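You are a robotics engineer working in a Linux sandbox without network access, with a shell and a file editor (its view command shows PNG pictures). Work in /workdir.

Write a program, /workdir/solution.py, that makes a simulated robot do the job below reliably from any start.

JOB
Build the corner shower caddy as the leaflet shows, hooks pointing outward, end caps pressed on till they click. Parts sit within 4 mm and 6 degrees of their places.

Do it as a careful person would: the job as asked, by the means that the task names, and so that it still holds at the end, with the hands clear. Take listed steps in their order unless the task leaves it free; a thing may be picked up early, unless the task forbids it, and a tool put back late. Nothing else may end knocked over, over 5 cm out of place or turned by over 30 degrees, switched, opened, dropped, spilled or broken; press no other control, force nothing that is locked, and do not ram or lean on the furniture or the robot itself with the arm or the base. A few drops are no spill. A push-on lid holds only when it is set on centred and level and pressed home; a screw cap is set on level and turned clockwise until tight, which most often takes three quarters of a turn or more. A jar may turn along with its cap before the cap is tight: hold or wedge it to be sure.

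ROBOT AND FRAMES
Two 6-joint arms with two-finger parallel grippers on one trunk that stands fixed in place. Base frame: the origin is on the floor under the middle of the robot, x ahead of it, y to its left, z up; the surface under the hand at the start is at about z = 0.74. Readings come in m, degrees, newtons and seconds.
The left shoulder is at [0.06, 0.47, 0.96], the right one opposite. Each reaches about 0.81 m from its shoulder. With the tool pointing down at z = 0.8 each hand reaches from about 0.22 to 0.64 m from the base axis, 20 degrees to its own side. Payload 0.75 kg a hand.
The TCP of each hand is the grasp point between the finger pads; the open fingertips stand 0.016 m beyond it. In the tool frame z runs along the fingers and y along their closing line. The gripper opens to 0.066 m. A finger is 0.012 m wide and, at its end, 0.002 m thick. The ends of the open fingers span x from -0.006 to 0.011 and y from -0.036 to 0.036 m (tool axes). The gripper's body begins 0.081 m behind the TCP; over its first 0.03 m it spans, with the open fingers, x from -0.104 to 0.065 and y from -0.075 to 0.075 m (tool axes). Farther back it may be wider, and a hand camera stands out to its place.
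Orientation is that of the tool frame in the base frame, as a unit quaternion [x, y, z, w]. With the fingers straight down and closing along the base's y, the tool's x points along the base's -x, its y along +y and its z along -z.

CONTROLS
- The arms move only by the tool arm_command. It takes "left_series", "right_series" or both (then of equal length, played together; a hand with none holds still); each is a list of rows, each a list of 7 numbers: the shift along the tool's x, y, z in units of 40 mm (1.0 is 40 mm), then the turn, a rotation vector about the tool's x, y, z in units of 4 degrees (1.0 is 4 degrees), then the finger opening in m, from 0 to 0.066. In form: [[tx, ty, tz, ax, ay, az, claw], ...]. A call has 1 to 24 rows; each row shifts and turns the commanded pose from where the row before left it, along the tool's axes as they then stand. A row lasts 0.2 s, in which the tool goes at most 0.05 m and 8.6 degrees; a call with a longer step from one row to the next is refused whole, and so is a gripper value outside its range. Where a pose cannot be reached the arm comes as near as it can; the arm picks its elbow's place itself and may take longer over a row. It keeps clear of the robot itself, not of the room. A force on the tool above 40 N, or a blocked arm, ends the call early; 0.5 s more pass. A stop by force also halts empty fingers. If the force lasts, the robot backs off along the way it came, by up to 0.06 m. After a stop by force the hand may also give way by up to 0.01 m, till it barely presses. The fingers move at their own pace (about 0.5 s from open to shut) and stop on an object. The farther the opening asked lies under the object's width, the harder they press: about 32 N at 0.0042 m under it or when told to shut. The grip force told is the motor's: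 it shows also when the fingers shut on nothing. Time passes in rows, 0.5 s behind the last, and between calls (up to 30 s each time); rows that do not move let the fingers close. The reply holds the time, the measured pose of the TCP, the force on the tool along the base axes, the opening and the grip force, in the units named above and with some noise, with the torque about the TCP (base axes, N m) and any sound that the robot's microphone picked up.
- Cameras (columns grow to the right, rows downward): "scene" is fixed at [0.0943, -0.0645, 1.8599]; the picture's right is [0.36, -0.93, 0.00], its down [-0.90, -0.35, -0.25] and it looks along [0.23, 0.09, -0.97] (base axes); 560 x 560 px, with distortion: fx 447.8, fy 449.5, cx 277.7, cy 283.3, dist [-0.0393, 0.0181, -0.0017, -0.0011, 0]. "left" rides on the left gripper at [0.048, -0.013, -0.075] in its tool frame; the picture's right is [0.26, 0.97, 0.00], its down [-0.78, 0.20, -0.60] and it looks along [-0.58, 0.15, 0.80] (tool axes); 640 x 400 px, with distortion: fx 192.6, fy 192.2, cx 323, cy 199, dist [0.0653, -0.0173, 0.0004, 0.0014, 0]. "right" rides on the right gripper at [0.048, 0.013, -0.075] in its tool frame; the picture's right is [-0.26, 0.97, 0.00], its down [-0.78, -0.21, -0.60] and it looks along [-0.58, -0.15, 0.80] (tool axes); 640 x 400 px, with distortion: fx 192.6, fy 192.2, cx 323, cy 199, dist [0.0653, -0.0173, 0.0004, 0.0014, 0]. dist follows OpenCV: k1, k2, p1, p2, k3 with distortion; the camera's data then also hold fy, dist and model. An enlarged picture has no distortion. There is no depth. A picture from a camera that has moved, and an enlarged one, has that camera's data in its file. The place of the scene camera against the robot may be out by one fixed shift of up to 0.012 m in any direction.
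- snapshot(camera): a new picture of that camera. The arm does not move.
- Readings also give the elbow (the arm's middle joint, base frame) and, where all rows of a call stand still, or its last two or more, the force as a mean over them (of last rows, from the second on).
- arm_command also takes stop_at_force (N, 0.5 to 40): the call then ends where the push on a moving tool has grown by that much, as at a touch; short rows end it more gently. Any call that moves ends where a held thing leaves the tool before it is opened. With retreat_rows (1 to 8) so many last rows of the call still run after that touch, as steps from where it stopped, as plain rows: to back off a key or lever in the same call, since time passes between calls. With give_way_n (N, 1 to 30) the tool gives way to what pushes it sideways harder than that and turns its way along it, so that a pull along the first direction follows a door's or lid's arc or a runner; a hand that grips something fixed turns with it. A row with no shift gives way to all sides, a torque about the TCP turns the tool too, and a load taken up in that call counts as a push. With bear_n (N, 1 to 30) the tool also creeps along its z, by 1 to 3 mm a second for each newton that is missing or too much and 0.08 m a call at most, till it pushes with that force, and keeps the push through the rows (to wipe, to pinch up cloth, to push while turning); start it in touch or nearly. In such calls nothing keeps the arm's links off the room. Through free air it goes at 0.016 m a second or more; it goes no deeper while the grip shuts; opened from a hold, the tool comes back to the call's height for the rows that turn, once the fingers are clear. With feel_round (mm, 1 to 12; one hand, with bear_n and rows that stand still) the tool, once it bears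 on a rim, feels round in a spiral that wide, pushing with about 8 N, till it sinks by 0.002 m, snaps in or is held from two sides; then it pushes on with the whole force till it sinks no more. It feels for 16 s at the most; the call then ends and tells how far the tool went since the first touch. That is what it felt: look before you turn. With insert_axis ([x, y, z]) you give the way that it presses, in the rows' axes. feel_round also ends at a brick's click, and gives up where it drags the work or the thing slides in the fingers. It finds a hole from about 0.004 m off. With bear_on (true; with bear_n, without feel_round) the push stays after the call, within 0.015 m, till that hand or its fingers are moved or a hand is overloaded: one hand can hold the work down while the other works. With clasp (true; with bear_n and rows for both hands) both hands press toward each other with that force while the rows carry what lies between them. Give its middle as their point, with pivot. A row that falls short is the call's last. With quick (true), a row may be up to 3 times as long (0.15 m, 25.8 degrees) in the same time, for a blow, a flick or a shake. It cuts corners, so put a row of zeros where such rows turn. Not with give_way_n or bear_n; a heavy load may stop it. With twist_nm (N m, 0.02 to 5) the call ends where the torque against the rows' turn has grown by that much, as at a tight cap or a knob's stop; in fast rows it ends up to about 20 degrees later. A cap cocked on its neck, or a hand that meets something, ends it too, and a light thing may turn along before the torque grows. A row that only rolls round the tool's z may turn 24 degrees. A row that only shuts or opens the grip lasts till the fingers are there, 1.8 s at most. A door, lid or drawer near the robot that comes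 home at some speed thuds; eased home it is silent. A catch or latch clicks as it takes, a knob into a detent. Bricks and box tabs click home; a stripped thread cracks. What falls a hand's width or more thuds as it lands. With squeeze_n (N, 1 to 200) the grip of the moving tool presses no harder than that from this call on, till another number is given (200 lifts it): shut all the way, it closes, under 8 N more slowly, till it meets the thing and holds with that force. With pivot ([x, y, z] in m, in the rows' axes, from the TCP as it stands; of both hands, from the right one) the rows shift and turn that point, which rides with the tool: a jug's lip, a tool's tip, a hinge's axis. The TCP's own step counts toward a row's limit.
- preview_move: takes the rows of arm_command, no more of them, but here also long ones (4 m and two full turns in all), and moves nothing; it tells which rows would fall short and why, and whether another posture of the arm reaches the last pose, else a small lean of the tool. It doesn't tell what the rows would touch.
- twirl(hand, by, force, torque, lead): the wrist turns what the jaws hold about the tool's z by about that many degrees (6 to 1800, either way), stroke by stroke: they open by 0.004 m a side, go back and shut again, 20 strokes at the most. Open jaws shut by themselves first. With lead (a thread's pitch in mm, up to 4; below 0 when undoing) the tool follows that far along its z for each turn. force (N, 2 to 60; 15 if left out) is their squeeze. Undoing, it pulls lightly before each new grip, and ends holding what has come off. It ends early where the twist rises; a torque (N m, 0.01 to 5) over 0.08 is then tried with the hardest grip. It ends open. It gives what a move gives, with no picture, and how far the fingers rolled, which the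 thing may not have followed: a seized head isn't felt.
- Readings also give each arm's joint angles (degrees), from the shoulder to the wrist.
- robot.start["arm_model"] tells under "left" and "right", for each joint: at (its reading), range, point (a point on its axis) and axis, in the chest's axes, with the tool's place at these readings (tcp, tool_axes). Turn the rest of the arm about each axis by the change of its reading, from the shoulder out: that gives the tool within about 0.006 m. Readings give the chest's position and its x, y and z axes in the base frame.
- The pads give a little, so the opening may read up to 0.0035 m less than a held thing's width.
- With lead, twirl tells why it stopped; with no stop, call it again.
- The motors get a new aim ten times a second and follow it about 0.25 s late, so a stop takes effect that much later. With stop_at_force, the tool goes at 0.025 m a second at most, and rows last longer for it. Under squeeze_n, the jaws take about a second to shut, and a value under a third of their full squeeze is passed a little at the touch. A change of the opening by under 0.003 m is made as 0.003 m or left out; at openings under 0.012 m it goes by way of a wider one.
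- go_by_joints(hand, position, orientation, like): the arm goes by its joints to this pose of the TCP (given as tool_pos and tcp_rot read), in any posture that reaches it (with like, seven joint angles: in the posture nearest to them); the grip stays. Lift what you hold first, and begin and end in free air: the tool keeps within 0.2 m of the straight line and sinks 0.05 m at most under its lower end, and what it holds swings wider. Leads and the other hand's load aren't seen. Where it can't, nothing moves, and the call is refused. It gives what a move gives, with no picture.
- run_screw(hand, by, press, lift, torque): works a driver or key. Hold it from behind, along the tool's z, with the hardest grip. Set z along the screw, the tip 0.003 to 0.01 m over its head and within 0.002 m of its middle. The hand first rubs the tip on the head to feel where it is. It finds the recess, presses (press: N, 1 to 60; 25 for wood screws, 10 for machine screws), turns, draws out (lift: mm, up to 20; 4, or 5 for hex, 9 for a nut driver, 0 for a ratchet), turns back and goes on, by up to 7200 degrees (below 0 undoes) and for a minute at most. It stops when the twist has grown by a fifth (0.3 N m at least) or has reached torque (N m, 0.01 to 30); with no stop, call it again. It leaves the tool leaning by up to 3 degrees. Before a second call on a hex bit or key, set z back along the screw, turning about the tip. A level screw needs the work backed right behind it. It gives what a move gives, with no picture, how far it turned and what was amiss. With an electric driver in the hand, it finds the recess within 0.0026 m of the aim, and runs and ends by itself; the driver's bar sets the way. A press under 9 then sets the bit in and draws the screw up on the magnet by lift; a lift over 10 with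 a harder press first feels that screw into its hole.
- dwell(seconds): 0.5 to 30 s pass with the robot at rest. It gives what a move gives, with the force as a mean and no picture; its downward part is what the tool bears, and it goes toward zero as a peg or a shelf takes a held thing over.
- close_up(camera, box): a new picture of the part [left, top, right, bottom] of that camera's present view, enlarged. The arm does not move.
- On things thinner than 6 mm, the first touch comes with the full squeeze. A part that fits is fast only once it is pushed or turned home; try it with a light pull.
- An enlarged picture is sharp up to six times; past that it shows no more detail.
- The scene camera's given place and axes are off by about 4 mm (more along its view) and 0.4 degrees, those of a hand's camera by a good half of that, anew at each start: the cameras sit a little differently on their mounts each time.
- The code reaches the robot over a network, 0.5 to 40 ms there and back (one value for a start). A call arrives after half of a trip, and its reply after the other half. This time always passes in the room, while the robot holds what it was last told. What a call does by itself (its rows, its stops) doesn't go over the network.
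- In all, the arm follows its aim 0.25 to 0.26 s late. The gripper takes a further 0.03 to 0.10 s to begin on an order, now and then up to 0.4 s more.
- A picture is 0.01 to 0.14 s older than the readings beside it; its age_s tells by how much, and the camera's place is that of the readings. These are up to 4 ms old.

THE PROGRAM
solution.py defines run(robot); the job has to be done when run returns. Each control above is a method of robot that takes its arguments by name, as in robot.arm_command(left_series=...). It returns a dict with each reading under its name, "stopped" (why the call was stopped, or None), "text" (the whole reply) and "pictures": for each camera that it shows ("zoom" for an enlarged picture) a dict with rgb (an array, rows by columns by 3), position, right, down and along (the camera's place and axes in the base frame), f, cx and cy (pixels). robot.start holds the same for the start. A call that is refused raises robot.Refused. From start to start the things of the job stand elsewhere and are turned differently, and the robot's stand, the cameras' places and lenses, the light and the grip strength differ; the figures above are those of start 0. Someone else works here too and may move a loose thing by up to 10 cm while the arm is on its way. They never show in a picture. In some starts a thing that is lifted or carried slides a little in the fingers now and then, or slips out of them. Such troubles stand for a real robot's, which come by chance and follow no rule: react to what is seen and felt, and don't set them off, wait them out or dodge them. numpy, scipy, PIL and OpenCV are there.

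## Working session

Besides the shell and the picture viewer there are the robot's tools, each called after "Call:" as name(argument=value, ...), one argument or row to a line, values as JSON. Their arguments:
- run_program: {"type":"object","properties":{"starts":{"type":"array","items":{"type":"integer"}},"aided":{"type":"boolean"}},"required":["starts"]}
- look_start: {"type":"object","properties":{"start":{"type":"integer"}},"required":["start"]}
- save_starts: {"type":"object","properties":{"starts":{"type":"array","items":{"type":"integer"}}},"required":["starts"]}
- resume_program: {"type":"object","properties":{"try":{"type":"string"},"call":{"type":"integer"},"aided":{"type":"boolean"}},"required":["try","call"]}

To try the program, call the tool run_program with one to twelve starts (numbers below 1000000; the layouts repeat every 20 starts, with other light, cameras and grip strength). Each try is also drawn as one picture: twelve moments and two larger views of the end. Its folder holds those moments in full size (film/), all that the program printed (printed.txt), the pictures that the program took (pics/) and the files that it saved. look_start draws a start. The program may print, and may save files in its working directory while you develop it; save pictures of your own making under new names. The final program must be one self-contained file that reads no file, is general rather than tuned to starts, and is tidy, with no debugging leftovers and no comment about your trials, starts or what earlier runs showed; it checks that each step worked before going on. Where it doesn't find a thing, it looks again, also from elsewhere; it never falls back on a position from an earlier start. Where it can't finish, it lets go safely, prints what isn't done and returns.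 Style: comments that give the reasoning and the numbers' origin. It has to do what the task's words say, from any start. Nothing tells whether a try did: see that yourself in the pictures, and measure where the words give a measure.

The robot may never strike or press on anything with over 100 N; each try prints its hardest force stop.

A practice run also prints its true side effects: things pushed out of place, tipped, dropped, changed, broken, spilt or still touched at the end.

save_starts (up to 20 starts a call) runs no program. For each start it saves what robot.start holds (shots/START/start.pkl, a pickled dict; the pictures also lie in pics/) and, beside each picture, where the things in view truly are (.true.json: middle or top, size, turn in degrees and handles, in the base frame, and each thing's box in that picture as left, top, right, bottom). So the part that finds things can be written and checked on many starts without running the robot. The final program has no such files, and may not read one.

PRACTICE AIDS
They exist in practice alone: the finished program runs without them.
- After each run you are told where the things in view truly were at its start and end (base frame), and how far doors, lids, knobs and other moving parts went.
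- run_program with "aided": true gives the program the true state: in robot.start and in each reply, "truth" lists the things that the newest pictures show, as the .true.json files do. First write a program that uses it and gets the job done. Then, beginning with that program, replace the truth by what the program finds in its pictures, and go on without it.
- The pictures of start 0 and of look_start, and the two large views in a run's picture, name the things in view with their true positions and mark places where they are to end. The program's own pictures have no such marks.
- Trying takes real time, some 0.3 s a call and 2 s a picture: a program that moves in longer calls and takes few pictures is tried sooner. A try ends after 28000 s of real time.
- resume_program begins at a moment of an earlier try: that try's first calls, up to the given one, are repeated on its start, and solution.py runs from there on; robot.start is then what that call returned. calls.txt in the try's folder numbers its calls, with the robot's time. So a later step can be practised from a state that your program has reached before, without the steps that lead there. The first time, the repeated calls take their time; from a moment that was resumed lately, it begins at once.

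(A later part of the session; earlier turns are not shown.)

View /workdir/pics/m0.png

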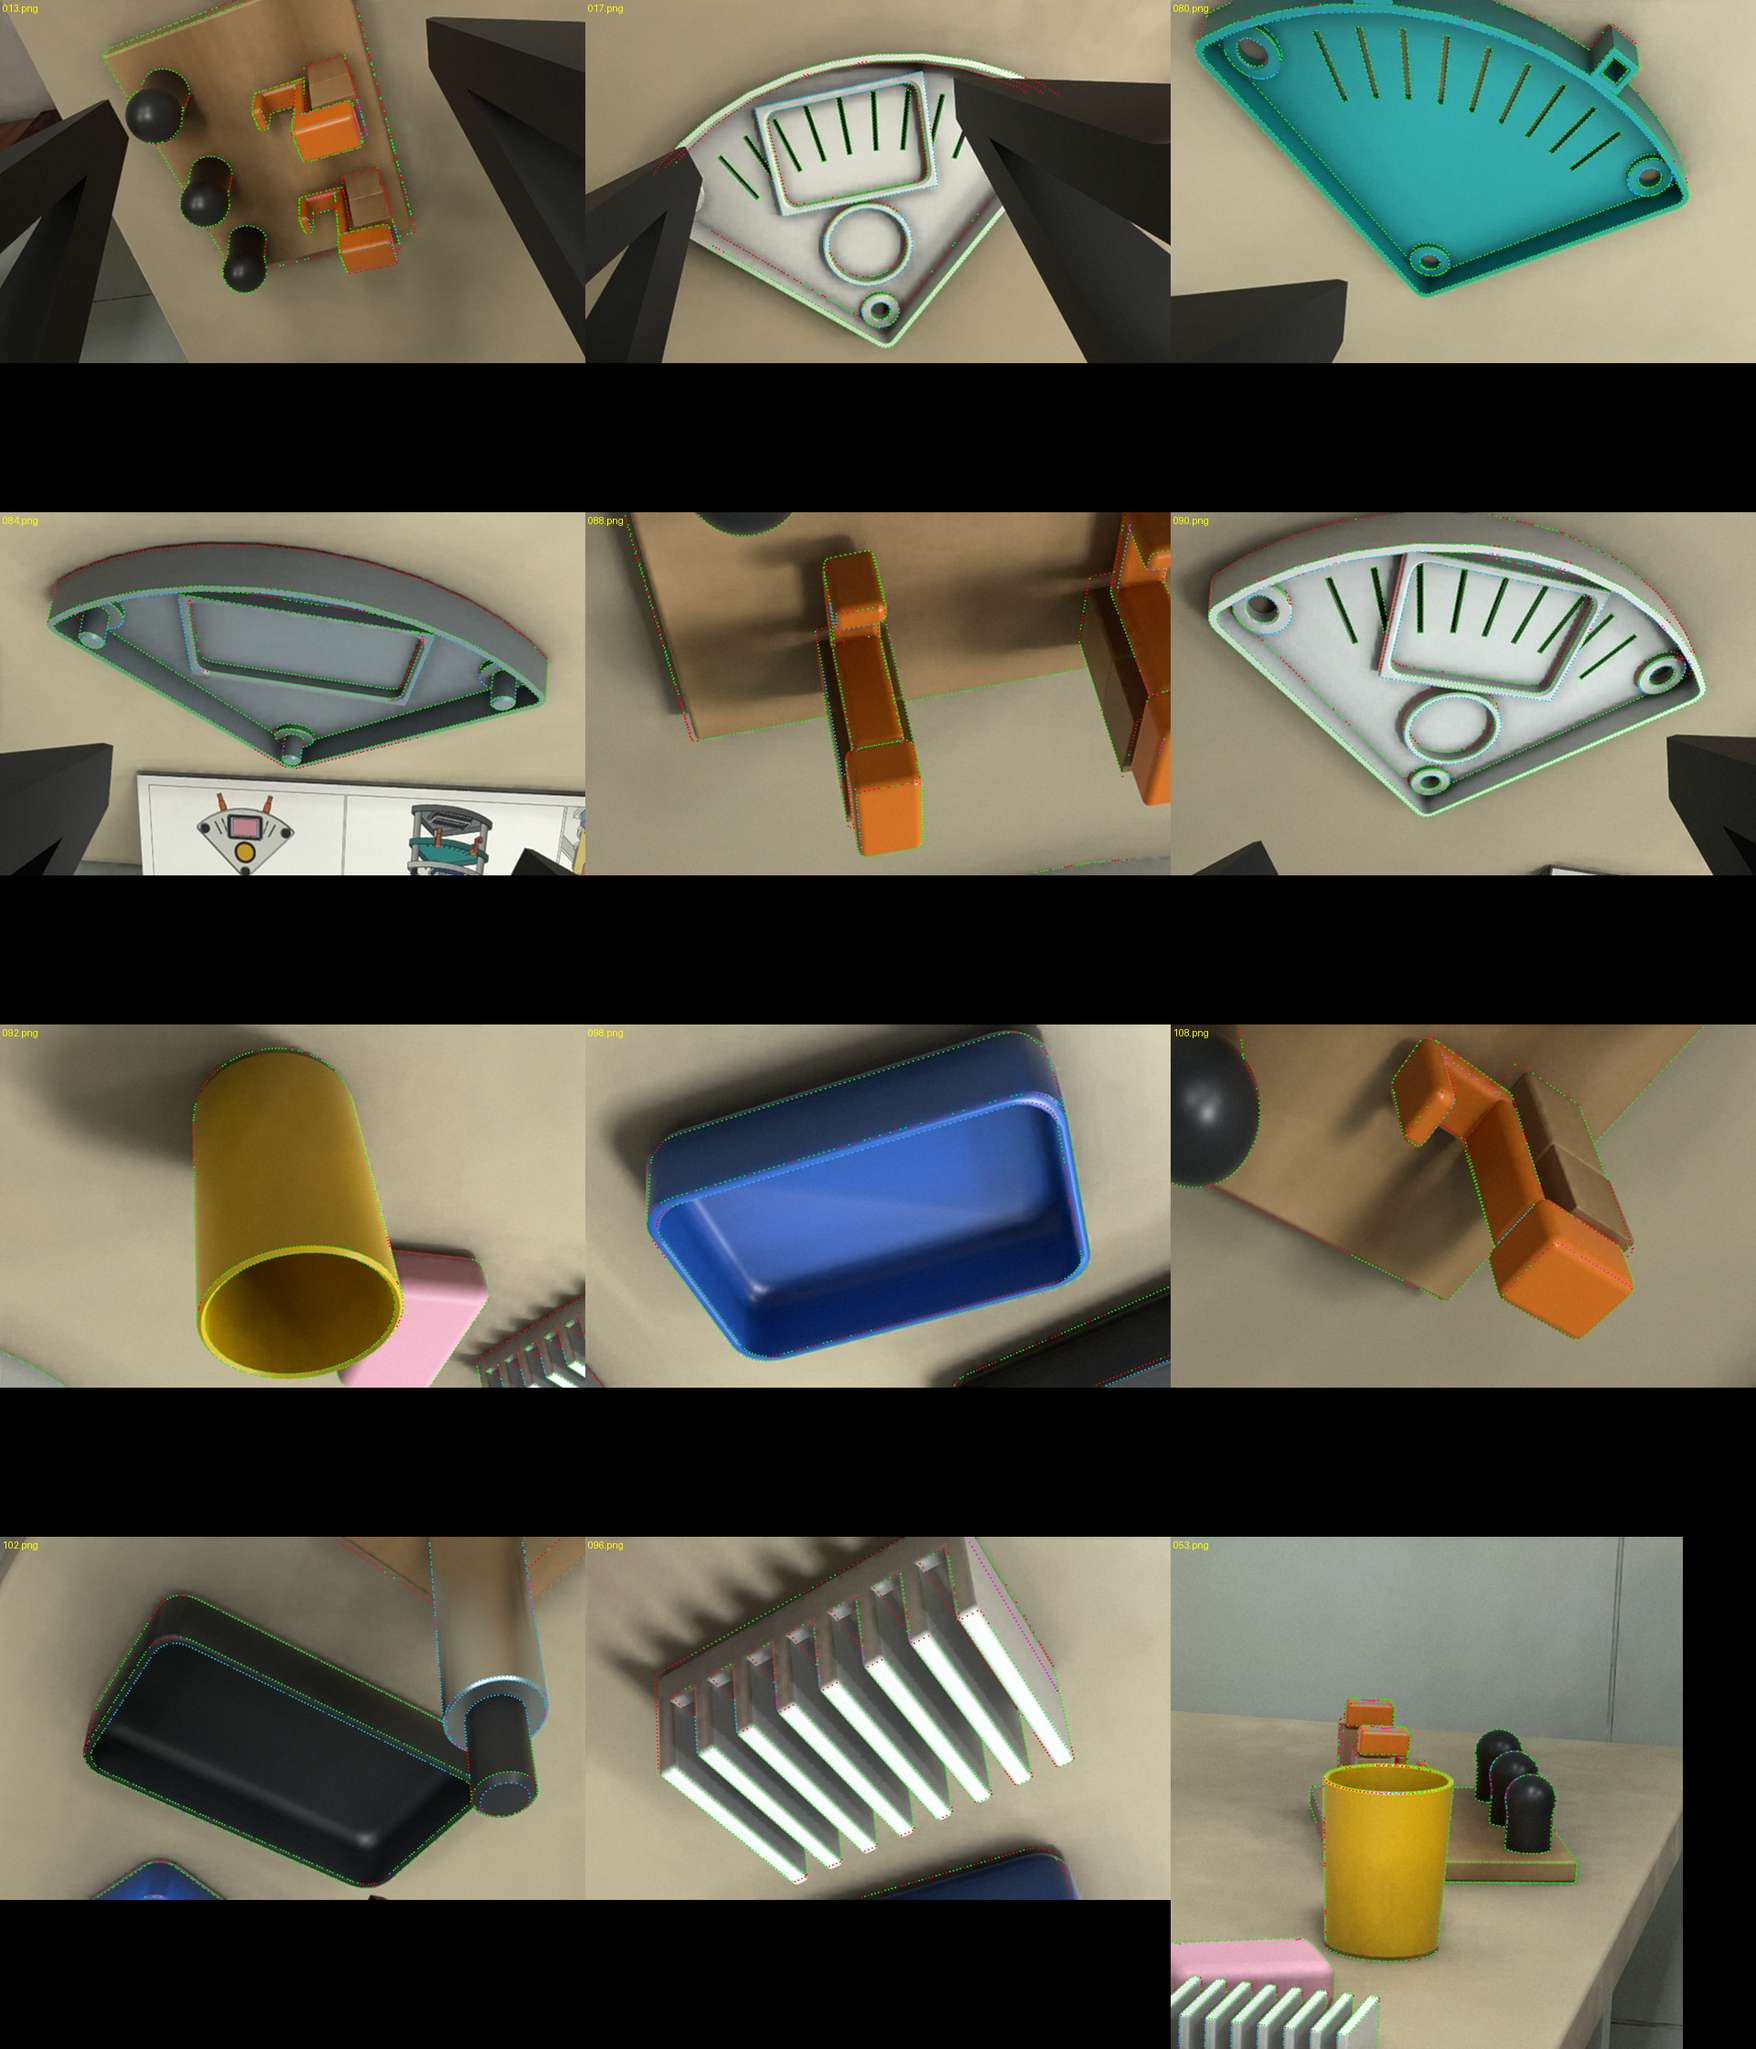

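```bash
cd /workdir; df -h /workdir /tmp | cat
cat > dev/s2_parts.py <<'E'


# ---------------------------------------------------------------------------
# The kit. Sizes are in millimetres, measured from enlarged pictures of the parts.
# Each part's origin is in the middle of its underside and its z points up.
# ---------------------------------------------------------------------------

TABLE_COLOUR = (140, 126, 100)
STEEL = (170, 165, 150)  # mirrors its surroundings, so its tone is never relied on
GREY, SLATE, BLACK, WHITE = (92, 96, 98), (66, 66, 66), (32, 32, 32), (180, 180, 175)
TEAL, BLUE, YELLOW = (35, 130, 122), (36, 70, 150), (195, 150, 18)
PINK, ORANGE, WOOD = (185, 118, 135), (190, 90, 22), (140, 102, 62)

# A tray is a quarter circle of 180 mm radius; its corner lies on +y, its arc towards -y.
TRAY_RADIUS, TRAY_CORNER, TRAY_WALL, TRAY_HEIGHT, TRAY_FLOOR = 180.2, 90.0, 3.1, 20.0, 4.0
POSTS = [(0.0, 67.1), (-102.5, -35.5), (102.5, -35.5)]
BASE_FEET, PAD_TOP, PEG_TOP, BUSH_TOP = 2.0, 10.0, 26.0, 8.0
LONG_LEG, SHORT_LEG, SPIGOT = 100.0, 70.0, 24.0
DRIP_SEAT_Y, SOAP_SEAT_Y, POT_SEAT_Y = -30.0, -43.0, 19.0
SOCKETS = [shift(0, TRAY_CORNER) @ turn("z", a) @ shift(0, -188, TRAY_HEIGHT) for a in (-17, 17)]
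HOOK_PIN, PAN_FLOOR, GRID_HEIGHT = 14.0, 2.0, 25.0
RACK_PLACES = [shift(x, 4, 10) for x in range(-125, 126, 50)]
BOARD_HOOKS = [shift(x, 33.7, 48.4) @ turn("x", 2) for x in (-31.5, 28.5)]
BOARD_CAPS = [shift(x, -34.3, 10) for x in (-48, -1.3, 45.4)]


def tray_outline(inset, radius):
    """The quarter circle, drawn in by inset, with its three corners rounded."""
    angle = np.linspace(-135, -45, 13) * DEG
    corners = np.r_[[[0, 0]], TRAY_RADIUS * np.c_[np.cos(angle), np.sin(angle)]]
    normals = unit(np.roll(corners, -1, 0) - corners)[:, ::-1] * [1, -1]
    points = []
    for corner, before, after in zip(corners, np.roll(normals, 1, 0), normals):
        mitre = (before + after) / (1 + before @ after)
        if before @ after > 0.5:
            points.append([corner - inset * mitre])
        else:
            arc = np.arctan2(before[1], before[0]) + np.linspace(0, np.arccos(before @ after), 5)
            points.append(corner - (inset + radius) * mitre + radius * np.c_[np.cos(arc), np.sin(arc)])
    return np.concatenate(points) + [0, TRAY_CORNER]


def tray(colour, z=0.0):
    outer, inner = tray_outline(0, 8.2), tray_outline(TRAY_WALL, 5)
    return Solid(closed([level(outer, 0), level(outer, TRAY_HEIGHT), level(inner, TRAY_HEIGHT),
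                         level(inner, TRAY_FLOOR)]), colour, shift(z=z))


def pan_seat(pan_length, colour, at):
    """A 6 mm high frame that leaves 0.6 mm round a pan."""
    outer, inner = oblong(pan_length + 9.2, 65.2, 0.3), oblong(pan_length + 1.2, 57.2, 7.3)
    return Solid([level(outer, 0), level(outer, 6), level(inner, 6), level(inner, 0)], colour, at)


def base_solids():
    floor = BASE_FEET + TRAY_FLOOR
    peg = lathe([(12.5, floor), (12.5, PAD_TOP - 0.3), (6, PAD_TOP), (6, PEG_TOP - 1.5), (4.5, PEG_TOP),
                 (0, PEG_TOP)])
    return [tray(GREY, BASE_FEET), pan_seat(110, GREY, shift(0, DRIP_SEAT_Y, floor)),
            *(Solid(peg, GREY, shift(x, y)) for x, y in POSTS)]


def shelf_solids(colour):
    bush = lathe([(12.4, TRAY_FLOOR), (12.4, BUSH_TOP - 0.4), (6.45, BUSH_TOP - 0.4), (6.45, 0)])
    slot = level(oblong(2.8, 33.8, steps=0) + [0, -145.1], TRAY_FLOOR + 0.05)
    return [tray(colour), *(Solid(bush, colour, shift(x, y)) for x, y in POSTS),
            *(Solid([slot, hub(slot)], BLACK, shift(0, TRAY_CORNER) @ turn("z", a)) for a in range(-28, 29, 7))]


def hook_shelf_solids():
    outer, bore = oblong(16, 16.5, steps=0) + [0, 0.75], oblong(8.8, 8.8, steps=0)
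    socket = [level(outer, -19.5), level(outer, -0.7), level(bore, -0.7), level(bore, -19.5)]
    return shelf_solids(TEAL) + [Solid(socket, TEAL, at) for at in SOCKETS]


def soap_shelf_solids():
    ring = lathe([(27.4, 0), (27.4, 6.3), (24.4, 6.3), (24.4, 0)])
    return shelf_solids(WHITE) + [pan_seat(85, WHITE, shift(0, SOAP_SEAT_Y, TRAY_FLOOR)),
                                  Solid(ring, WHITE, shift(0, POT_SEAT_Y, TRAY_FLOOR))]


def leg_solids(height):
    top = height + SPIGOT
    return [Solid(lathe([(0, 0), (10, 0), (10, height - 0.6), (9.4, height), (0, height)]), STEEL),
            Solid(lathe([(5.95, height), (5.95, top - 1.5), (4.5, top), (0, top)]), SLATE)]


def pan_solids(pan_length, height, colour):
    profile = [(4, 0), (1.9, 0.9), (1, 3), (0, height), (2, height), (3, 6), (3.5, 4), (5, 2.5), (7, PAN_FLOOR)]
    return [Solid(closed([level(oblong(pan_length - 2 * d, 56 - 2 * d, 8.7 - d), z) for d, z in profile]), colour)]


def hook_solids():
    """The hook's origin is where its pin meets its head; the hook itself points to -y."""
    boxes = [((-7, 7), (-14.7, 7.3), (0, 12), 1.9), ((-5, 5), (-14.6, -10), (-32.9, 1), 1.1),
             ((-5, 5), (-32.6, -10), (-32.9, -28.9), 1.1), ((-5, 5), (-32.6, -28), (-32.9, -16.4), 1.1),
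             ((-4, 4), (-4, 4), (-HOOK_PIN, 1), 1.0)]
    return [Solid(block(*box), ORANGE) for box in boxes]


def cap_solids():
    angle = np.arange(-15, 91, 15) * DEG
    knob = zip(10.95 * np.cos(angle), 22.7 + 10.5 * np.sin(angle))
    return [Solid(lathe([(0, 0), (10, 0), (9.55, 13.5), *knob]), BLACK)]


def grid_solids():
    fins = [block((x, x + 3.85), (-22.9, 22.9), (7.8, GRID_HEIGHT))[1:] for x in np.linspace(-35, 31.15, 8)]
    return [Solid(rings, WHITE) for rings in [block((-35, 35), (-22.9, 22.9), (0, 7.8)), *fins]]


def pot_solids():
    return [Solid(lathe([(0, 0), (22.6, 0), (26, 70), (24, 70), (20.6, 3), (0, 3)], 40), YELLOW)]


def board_solids():
    posts = [block((x - 7.7, x + 7.7), (25.5, 42.5), (10, 48)) for x in (-31.5, 28.5)]
    return [Solid(rings, WOOD) for rings in [block((-71, 71), (-52.3, 52.3), (0, 10), 1), *posts]]


# Sections of a finger in tool axes: z, its limits in x, and its limits outward from the opening.
FINGER = [(-81, -15.8, 19.1, 6.5, 25.3), (-60.7, -17.3, 20.6, 7.0, 25.1), (-57, -23.7, 26.1, 6.5, 25.1),
          (-52, -24.1, 29.6, 6.1, 24.0), (-47, -22.9, 26.3, 5.9, 24.0), (-40.1, -20.4, 19.9, 5.2, 24.0),
          (-27, -15.7, 17.2, 3.95, 20.0), (-10, -9.8, 13.9, 2.3, 12.65), (14.8, -0.9, 9.1, -0.1, 1.5)]
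# The rest of the hand as boxes: slide rail, motor, camera, and the bracket opposite the camera.
HAND_BOXES = [((-26, 26), (-76, 76), (-112, -79)), ((-30, 30), (-24, 24), (-215, -112)),
              ((36, 72), (-27, 27), (-98, -66)), ((-108, -30), (-27, 27), (-150, -95))]


def finger_solids(opening):
    rings = closed([level([(x1, y1), (x0, y1), (x0, y0), (x1, y0)], z) for z, x0, x1, y0, y1 in FINGER])
    return [Solid(rings, BLACK, np.diag([1.0, side, 1, 1]) @ shift(0, opening / 2)) for side in (1, -1)]
E
cat > /tmp/kin.py <<'E'
def FK(S,q):
    return pose(S)@turn('z',q[0])@turn('y',q[1])@shift(59.55,0,300)@turn('y',q[2])@shift(z=300)@turn('z',q[3])@turn('y',q[4])@shift(z=199.7)@turn('z',q[5])
def IK(S,T):
    w=T[:3,3]-.1997*T[:3,2]-S; L1=np.hypot(.05955,.3);L2=.3;d=length(w);off=np.arctan2(.05955,.3)
    a=np.arctan2(np.hypot(w[0],w[1]),w[2])-np.arccos((L1*L1+d*d-L2*L2)/(2*L1*d));b=np.arccos((d*d-L1*L1-L2*L2)/(2*L1*L2))
    q=np.array([np.arctan2(w[1],w[0]),a-off,b+off])/DEG
    R=(inv(turn('z',q[0])@turn('y',q[1]+q[2]))@T)
    return np.r_[q,np.array([np.arctan2(R[1,2],R[0,2]),np.arccos(R[2,2]),np.arctan2(R[2,1],-R[2,0])])/DEG]
E
cp /tmp/kin.py dev/kin_tmp.py
cat > solution.py <<'E'
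import sys; sys.path.insert(0,'/workdir/dev')
from ex import *
exec(open('/workdir/dev/s1_geom.py').read());exec(open('/workdir/dev/kin_tmp.py').read())
def run(robot):
    np.set_printoptions(precision=2,suppress=True,linewidth=170)
    e=Ex(robot);h='right';S=np.array([.06,-.47,.96]);f=open('q.txt','w')
    def meas(): return pose(e.last[h+'_tool_pos'],Rot.from_quat(e.last[h+'_tcp_rot']).as_matrix())
    def go(q,tag):
        T=FK(S,q);e.move(h,T[:3,3],T[:3,:3]);m=IK(S,meas());print(tag,'cmd',q-q0,'meas',m-q0,e.last[h+'_wrist_force'],file=f,flush=True)
    q0=IK(S,pose([.48,0,.9],ori(48,30)));go(q0,'start');print(q0,e.last[h+'_joint angles'],file=f)
    q=q0.copy()
    for d in [0]+[.15]*9+[0]+[-.15]*10+[0,1.2,0,.2,-1.2,0,-.2,0]:
        q=q+d;go(q,d)
E
```

```text
Filesystem      Size  Used Avail Use% Mounted on
/dev/vda        252G  2.0G   80G   3% /
/dev/vda        252G  2.0G   80G   3% /
```

Call:
run_program(
  starts=[5],
)

```text
start 5: the program ran to its end; ended at 35 s after 30 calls; force stops 0; side effects: none; picture: runs/008_start5/film.png
truly, at the start (base frame, m): caddy base middle [0.607, -0.011, 0.753], turned -83.0 degrees; hook shelf middle [0.561, 0.307, 0.75], turned -99.0 degrees; soap shelf middle [0.587, -0.374, 0.75], turned -95.0 degrees; long leg middle [0.364, 0.417, 0.812], turned -85.0 degrees; short leg middle [0.368, 0.367, 0.797], turned -85.0 degrees; long leg middle [0.377, 0.267, 0.812], turned -85.0 degrees; short leg middle [0.372, 0.317, 0.797], turned -85.0 degrees; long leg middle [0.381, 0.217, 0.812], turned -85.0 degrees; short leg middle [0.385, 0.168, 0.797], turned -85.0 degrees; flannel hook middle [0.39, -0.38, 0.777], turned -79.0 degrees; flannel hook middle [0.402, -0.439, 0.777], turned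 -79.0 degrees; drip pan middle [0.376, 0.081, 0.751], turned -8.0 degrees; soap pan middle [0.397, -0.01, 0.75], turned -7.0 degrees; drain grid middle [0.362, -0.111, 0.752], turned 13.0 degrees; rose soap middle [0.35, -0.195, 0.75], turned -18.0 degrees; brush pot middle [0.405, -0.266, 0.775], turned -87.0 degrees
truly, at the end (base frame, m): caddy base middle [0.607, -0.011, 0.753], turned -83.0 degrees; hook shelf middle [0.561, 0.307, 0.75], turned -99.0 degrees; soap shelf middle [0.587, -0.374, 0.75], turned -95.0 degrees; long leg middle [0.364, 0.417, 0.812], turned -85.0 degrees; short leg middle [0.368, 0.367, 0.797], turned -85.0 degrees; long leg middle [0.377, 0.267, 0.812], turned -85.0 degrees; short leg middle [0.372, 0.317, 0.797], turned -85.0 degrees; long leg middle [0.381, 0.217, 0.812], turned -85.0 degrees; short leg middle [0.385, 0.168, 0.797], turned -85.0 degrees; flannel hook middle [0.39, -0.38, 0.777], turned -79.0 degrees; flannel hook middle [0.402, -0.439, 0.777], turned -79.0 degrees; drip pan middle [0.376, 0.081, 0.751], turned -8.0 degrees; soap pan middle [0.397, -0.01, 0.75], turned -7.0 degrees; drain grid middle [0.362, -0.111, 0.752], turned 13.0 degrees; rose soap middle [0.35, -0.195, 0.75], turned -18.0 degrees; brush pot middle [0.405, -0.266, 0.775], turned -87.0 degrees
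```

```bash
cd /workdir; cat runs/008_start5/q.txt | sed -E 's/cmd \[ *([-0-9.]+)[^]]*\]/\1/'
```

```text
start 0. meas [ 0.27 -0.1   0.06 -0.3   0.54  0.48] [-4.5, -5.5, 0.7]
[48.26 40.56 64.16 -0.18 45.28  0.35] [48.5, 40.5, 0.0, 64.2, -0.5, 45.8, 0.8]
0 0. meas [ 0.27 -0.12  0.09 -0.31  0.53  0.49] [-5.4, -5.6, 1.5]
0.15 0.15 meas [ 0.27  0.08 -0.05 -0.04  0.62  0.35] [-9.3, -10.3, -0.4]
0.15 0.3 meas [ 0.27 -0.01  0.14  0.31  0.37  0.39] [0.0, -0.3, 2.8]
0.15 0.45 meas [0.27 0.26 0.27 0.43 0.31 0.53] [-3.1, -4.7, 1.6]
0.15 0.6 meas [0.46 0.57 0.39 0.64 0.83 0.34] [-6.7, -8.9, 0.7]
0.15 0.75 meas [0.67 0.66 0.18 0.56 1.05 0.59] [0.7, 0.8, 3.8]
0.15 0.9 meas [0.77 0.68 0.37 0.51 0.95 0.87] [1.4, 0.1, 3.1]
0.15 1.05 meas [0.81 0.9  0.34 1.05 1.3  0.95] [0.8, -0.1, 3.0]
0.15 1.2 meas [1.12 1.13 0.8  0.78 1.39 1.6 ] [-4.9, -6.4, 1.4]
0.15 1.35 meas [1.09 1.42 0.93 1.63 1.87 0.81] [-7.6, -9.3, 0.4]
0 1.35 meas [1.09 1.42 0.93 1.63 1.87 0.81] [-8.0, -9.4, 0.2]
-0.15 1.2 meas [1.12 1.46 0.89 1.34 1.72 0.99] [-2.9, -2.1, 1.7]
-0.15 1.05 meas [1.11 1.47 0.87 1.38 1.74 0.85] [-1.9, -1.5, 0.4]
-0.15 0.9 meas [1.16 1.48 0.61 0.9  1.51 1.1 ] [-7.9, -8.6, -2.4]
-0.15 0.75 meas [0.93 1.47 0.56 0.77 1.2  0.52] [1.3, 2.5, 0.2]
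-0.15 0.6 meas [0.75 1.42 0.6  0.77 0.98 0.28] [2.8, 4.4, -0.7]
-0.15 0.45 meas [0.65 1.51 0.46 0.4  0.67 0.48] [3.6, 5.8, -1.8]
-0.15 0.3 meas [ 0.38  1.51  0.07  0.62  1.03 -0.06] [-3.9, -4.3, -5.1]
-0.15 0.15 meas [ 0.31  1.47 -0.01  0.48  0.82 -0.1 ] [-2.4, -2.1, -3.9]
-0.15 0. meas [ 0.09  1.49 -0.21  0.2   0.28 -0.23] [7.4, 9.6, -3.4]
-0.15 -0.15 meas [-0.04  1.5  -0.33  0.23  0.43 -0.63] [-0.5, -0.2, -6.0]
0 -0.15 meas [-0.04  1.5  -0.33  0.23  0.43 -0.63] [-0.9, -1.4, -6.1]
1.2 1.05 meas [0.9  1.39 0.83 1.15 1.21 0.66] [-0.6, -1.1, -0.1]
0 1.05 meas [0.91 1.38 0.85 1.14 1.19 0.67] [-0.5, -1.0, -0.6]
0.2 1.25 meas [1.05 1.45 0.87 1.09 1.33 1.15] [4.2, 5.9, 1.9]
-1.2 0.05 meas [0.08 1.47 0.23 0.2  0.59 0.08] [-1.1, -0.8, -4.3]
0 0.05 meas [0.08 1.47 0.23 0.2  0.59 0.08] [-1.2, -1.2, -3.5]
-0.2 -0.15 meas [-0.05  1.41 -0.12  0.27  0.37 -0.14] [3.7, 3.9, -3.9]
0 -0.15 meas [-0.05  1.41 -0.12  0.27  0.37 -0.14] [2.9, 4.3, -3.4]
```

```bash
cd /workdir && ls -la . dev && cat dev/s1_geom.py
```

```text
.:
total 44
drwxr-xr-x  7 agent agent 4096 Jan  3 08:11 .
drwxr-xr-x 22 root  root  4096 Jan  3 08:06 ..
drwxr-xr-x  3 agent agent 4096 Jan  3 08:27 dev
-rw-r--r--  1 agent agent  675 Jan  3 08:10 mont.py
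drwxr-xr-x  2 agent agent 4096 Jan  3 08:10 pics
drwxr-xr-x 10 agent agent 4096 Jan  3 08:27 runs
drwxr-xr-x 22 agent agent 4096 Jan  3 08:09 shots
-rw-r--r--  1 agent agent  765 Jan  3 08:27 solution.py
drwxr-xr-x  3 agent agent 4096 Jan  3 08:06 start0
-rw-r--r--  1 agent agent  832 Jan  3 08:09 tab.py

dev:
total 84
drwxr-xr-x 3 agent agent  4096 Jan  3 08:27 .
drwxr-xr-x 7 agent agent  4096 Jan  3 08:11 ..
-rw-r--r-- 1 agent agent  2291 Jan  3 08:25 P.json
drwxr-xr-x 2 agent agent  4096 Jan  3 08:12 __pycache__
-rw-r--r-- 1 agent agent  6583 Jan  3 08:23 ba.py
-rw-r--r-- 1 agent agent  4115 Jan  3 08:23 cal.py
-rw-r--r-- 1 agent agent  2837 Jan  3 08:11 ex.py
-rw-r--r-- 1 agent agent   615 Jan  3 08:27 kin_tmp.py
-rw-r--r-- 1 agent agent  6410 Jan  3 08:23 pshapes.py
-rw-r--r-- 1 agent agent  2260 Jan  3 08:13 rect.py
-rw-r--r-- 1 agent agent  5596 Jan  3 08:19 s1_geom.py
-rw-r--r-- 1 agent agent  6697 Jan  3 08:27 s2_parts.py
-rw-r--r-- 1 agent agent 14881 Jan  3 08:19 s3_vision.py
import cv2
import numpy as np
from scipy.spatial.transform import Rotation

MM = 0.001
DEG = np.pi / 180
TABLE_Z = 0.74
UP = np.array([0.0, 0.0, 1.0])


# ---------------------------------------------------------------------------
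# Poses: 4 x 4 matrices, in metres
# ---------------------------------------------------------------------------

def pose(position=(0, 0, 0), rotation=None):
    T = np.eye(4)
    T[:3, 3] = position
    if rotation is not None:
        T[:3, :3] = rotation
    return T


def shift(x=0.0, y=0.0, z=0.0):
    """A translation given in millimetres."""
    return pose(np.array([x, y, z]) * MM)


def turn(axis, degrees):
    return pose(rotation=cv2.Rodrigues(np.eye(3)["xyz".index(axis)] * degrees * DEG)[0])


def inv(T):
    return pose(-T[:3, :3].T @ T[:3, 3], T[:3, :3].T)


def apply(T, points):
    return np.asarray(points) @ T[:3, :3].T + T[:3, 3]


def from_vector(d):
    """The pose for a shift d[:3] and a rotation vector d[3:]."""
    return pose(d[:3], cv2.Rodrigues(np.array(d[3:], float))[0])


def to_vector(T):
    return np.r_[T[:3, 3], Rotation.from_matrix(T[:3, :3]).as_rotvec()]


def between(A, B, fraction):
    """Straight line and shortest turn from pose A to pose B."""
    return A @ from_vector(to_vector(inv(A) @ B) * fraction)


def unit(v):
    v = np.asarray(v, float)
    return v / np.maximum(np.linalg.norm(v, axis=-1, keepdims=True), 1e-12)


def length(v):
    return np.linalg.norm(v, axis=-1)


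def yaw_of(T):
    """Turn about the vertical in degrees, whatever the lean."""
    return np.arctan2(T[1, 0] - T[0, 1], T[0, 0] + T[1, 1]) / DEG


def tilt_of(T):
    return np.arccos(np.clip(T[2, 2], -1, 1)) / DEG


def wrap(degrees, period=360.0):
    return (degrees + period / 2) % period - period / 2


def spread(xy, z, tilt, yaw):
    """Standard deviations of a pose, given in millimetres and degrees."""
    return np.array([xy * MM, xy * MM, z * MM, tilt * DEG, tilt * DEG, yaw * DEG])


# ---------------------------------------------------------------------------
# Shapes: every solid is a stack of rings joined by quads, in millimetres
# ---------------------------------------------------------------------------

class Solid:
    """Rings run anticlockwise, and follow each other up the outside and down the inside."""

    CREASE = np.cos(35 * DEG)  # faces that meet more sharply than this show a line

    def __init__(self, rings, colour, at=np.eye(4)):
        rings = np.asarray(rings, float)
        n, k = rings.shape[:2]
        self.colour = colour
        self.vertices = apply(at, rings.reshape(-1, 3) * MM)
        corner = np.arange(n * k).reshape(n, k)
        beside = np.roll(corner, -1, 1)
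        self.quads = np.stack([corner[:-1], beside[:-1], beside[1:], corner[1:]], -1).reshape(-1, 4)
        if np.linalg.det(at) < 0:
            self.quads = self.quads[:, ::-1]
        a, b, c, d = self.vertices[self.quads].transpose(1, 0, 2)
        self.normals = unit(np.cross(c - a, d - b))
        self.offsets = np.sum(self.normals * (a + b + c + d) / 4, 1)
        face = corner[:-1]
        round_faces = np.stack([np.r_[face[:1], face], np.r_[face, face[-1:]]], -1)
        upward_faces = np.stack([face, np.roll(face, 1, 1)], -1)
        self.edge_faces = np.r_[round_faces.reshape(-1, 2), upward_faces.reshape(-1, 2)]
        self.edges = np.r_[np.stack([corner, beside], -1).reshape(-1, 2),
                           np.stack([corner[:-1], corner[1:]], -1).reshape(-1, 2)]
        one, two = self.edge_faces.T
        self.crease = (one == two) | (np.sum(self.normals[one] * self.normals[two], 1) < self.CREASE)
        # Points a millimetre apart on every edge; a view picks those that it sees as lines.
        start, end = self.vertices[self.edges].transpose(1, 0, 2)
        count = np.ceil(length(end - start) / MM - 1e-6).astype(int)
        self.point_edge = np.repeat(np.arange(len(count)), count)
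        rank = np.arange(count.sum()) - np.repeat(np.cumsum(count) - count, count)
        self.steps = (end - start)[self.point_edge] / count[self.point_edge, None]
        self.points = start[self.point_edge] + self.steps * (rank[:, None] + 0.5)


def level(outline, z):
    return np.c_[outline, np.full(len(outline), z)]


def hub(ring):
    """The ring drawn together to its middle, which closes a solid."""
    return np.tile(np.mean(ring, 0), (len(ring), 1))


def closed(rings):
    return [hub(rings[0]), *rings, hub(rings[-1])]


def lathe(profile, sides=28):
    angle = np.arange(sides) * 2 * np.pi / sides
    return [level(r * np.c_[np.cos(angle), np.sin(angle)], z) for r, z in profile]


def oblong(x, y, radius=0.0, steps=4):
    """Outline of a rectangle with rounded corners."""
    points = []
    for quarter, (sx, sy) in enumerate([(1, 1), (-1, 1), (-1, -1), (1, -1)]):
        angle = (quarter + np.linspace(0, 1, steps + 1)) * np.pi / 2
        points.append(np.c_[sx * (x / 2 - radius) + radius * np.cos(angle),
                            sy * (y / 2 - radius) + radius * np.sin(angle)])
    return np.concatenate(points)


def block(xs, ys, zs, radius=0.0, steps=2):
    """Rings of a box between the given limits, with all edges rounded."""
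    steps = steps if radius else 0
    angle = np.linspace(0, np.pi / 2, steps + 1)
    inset, rise = radius * (1 - np.sin(angle)), radius * (1 - np.cos(angle))
    profile = [*zip(inset, zs[0] + rise), *zip(inset[::-1], zs[1] - rise[::-1])]
    return closed([level(oblong(np.ptp(xs) - 2 * d, np.ptp(ys) - 2 * d, radius - d, steps)
                         + [np.mean(xs), np.mean(ys)], z) for d, z in profile])
```

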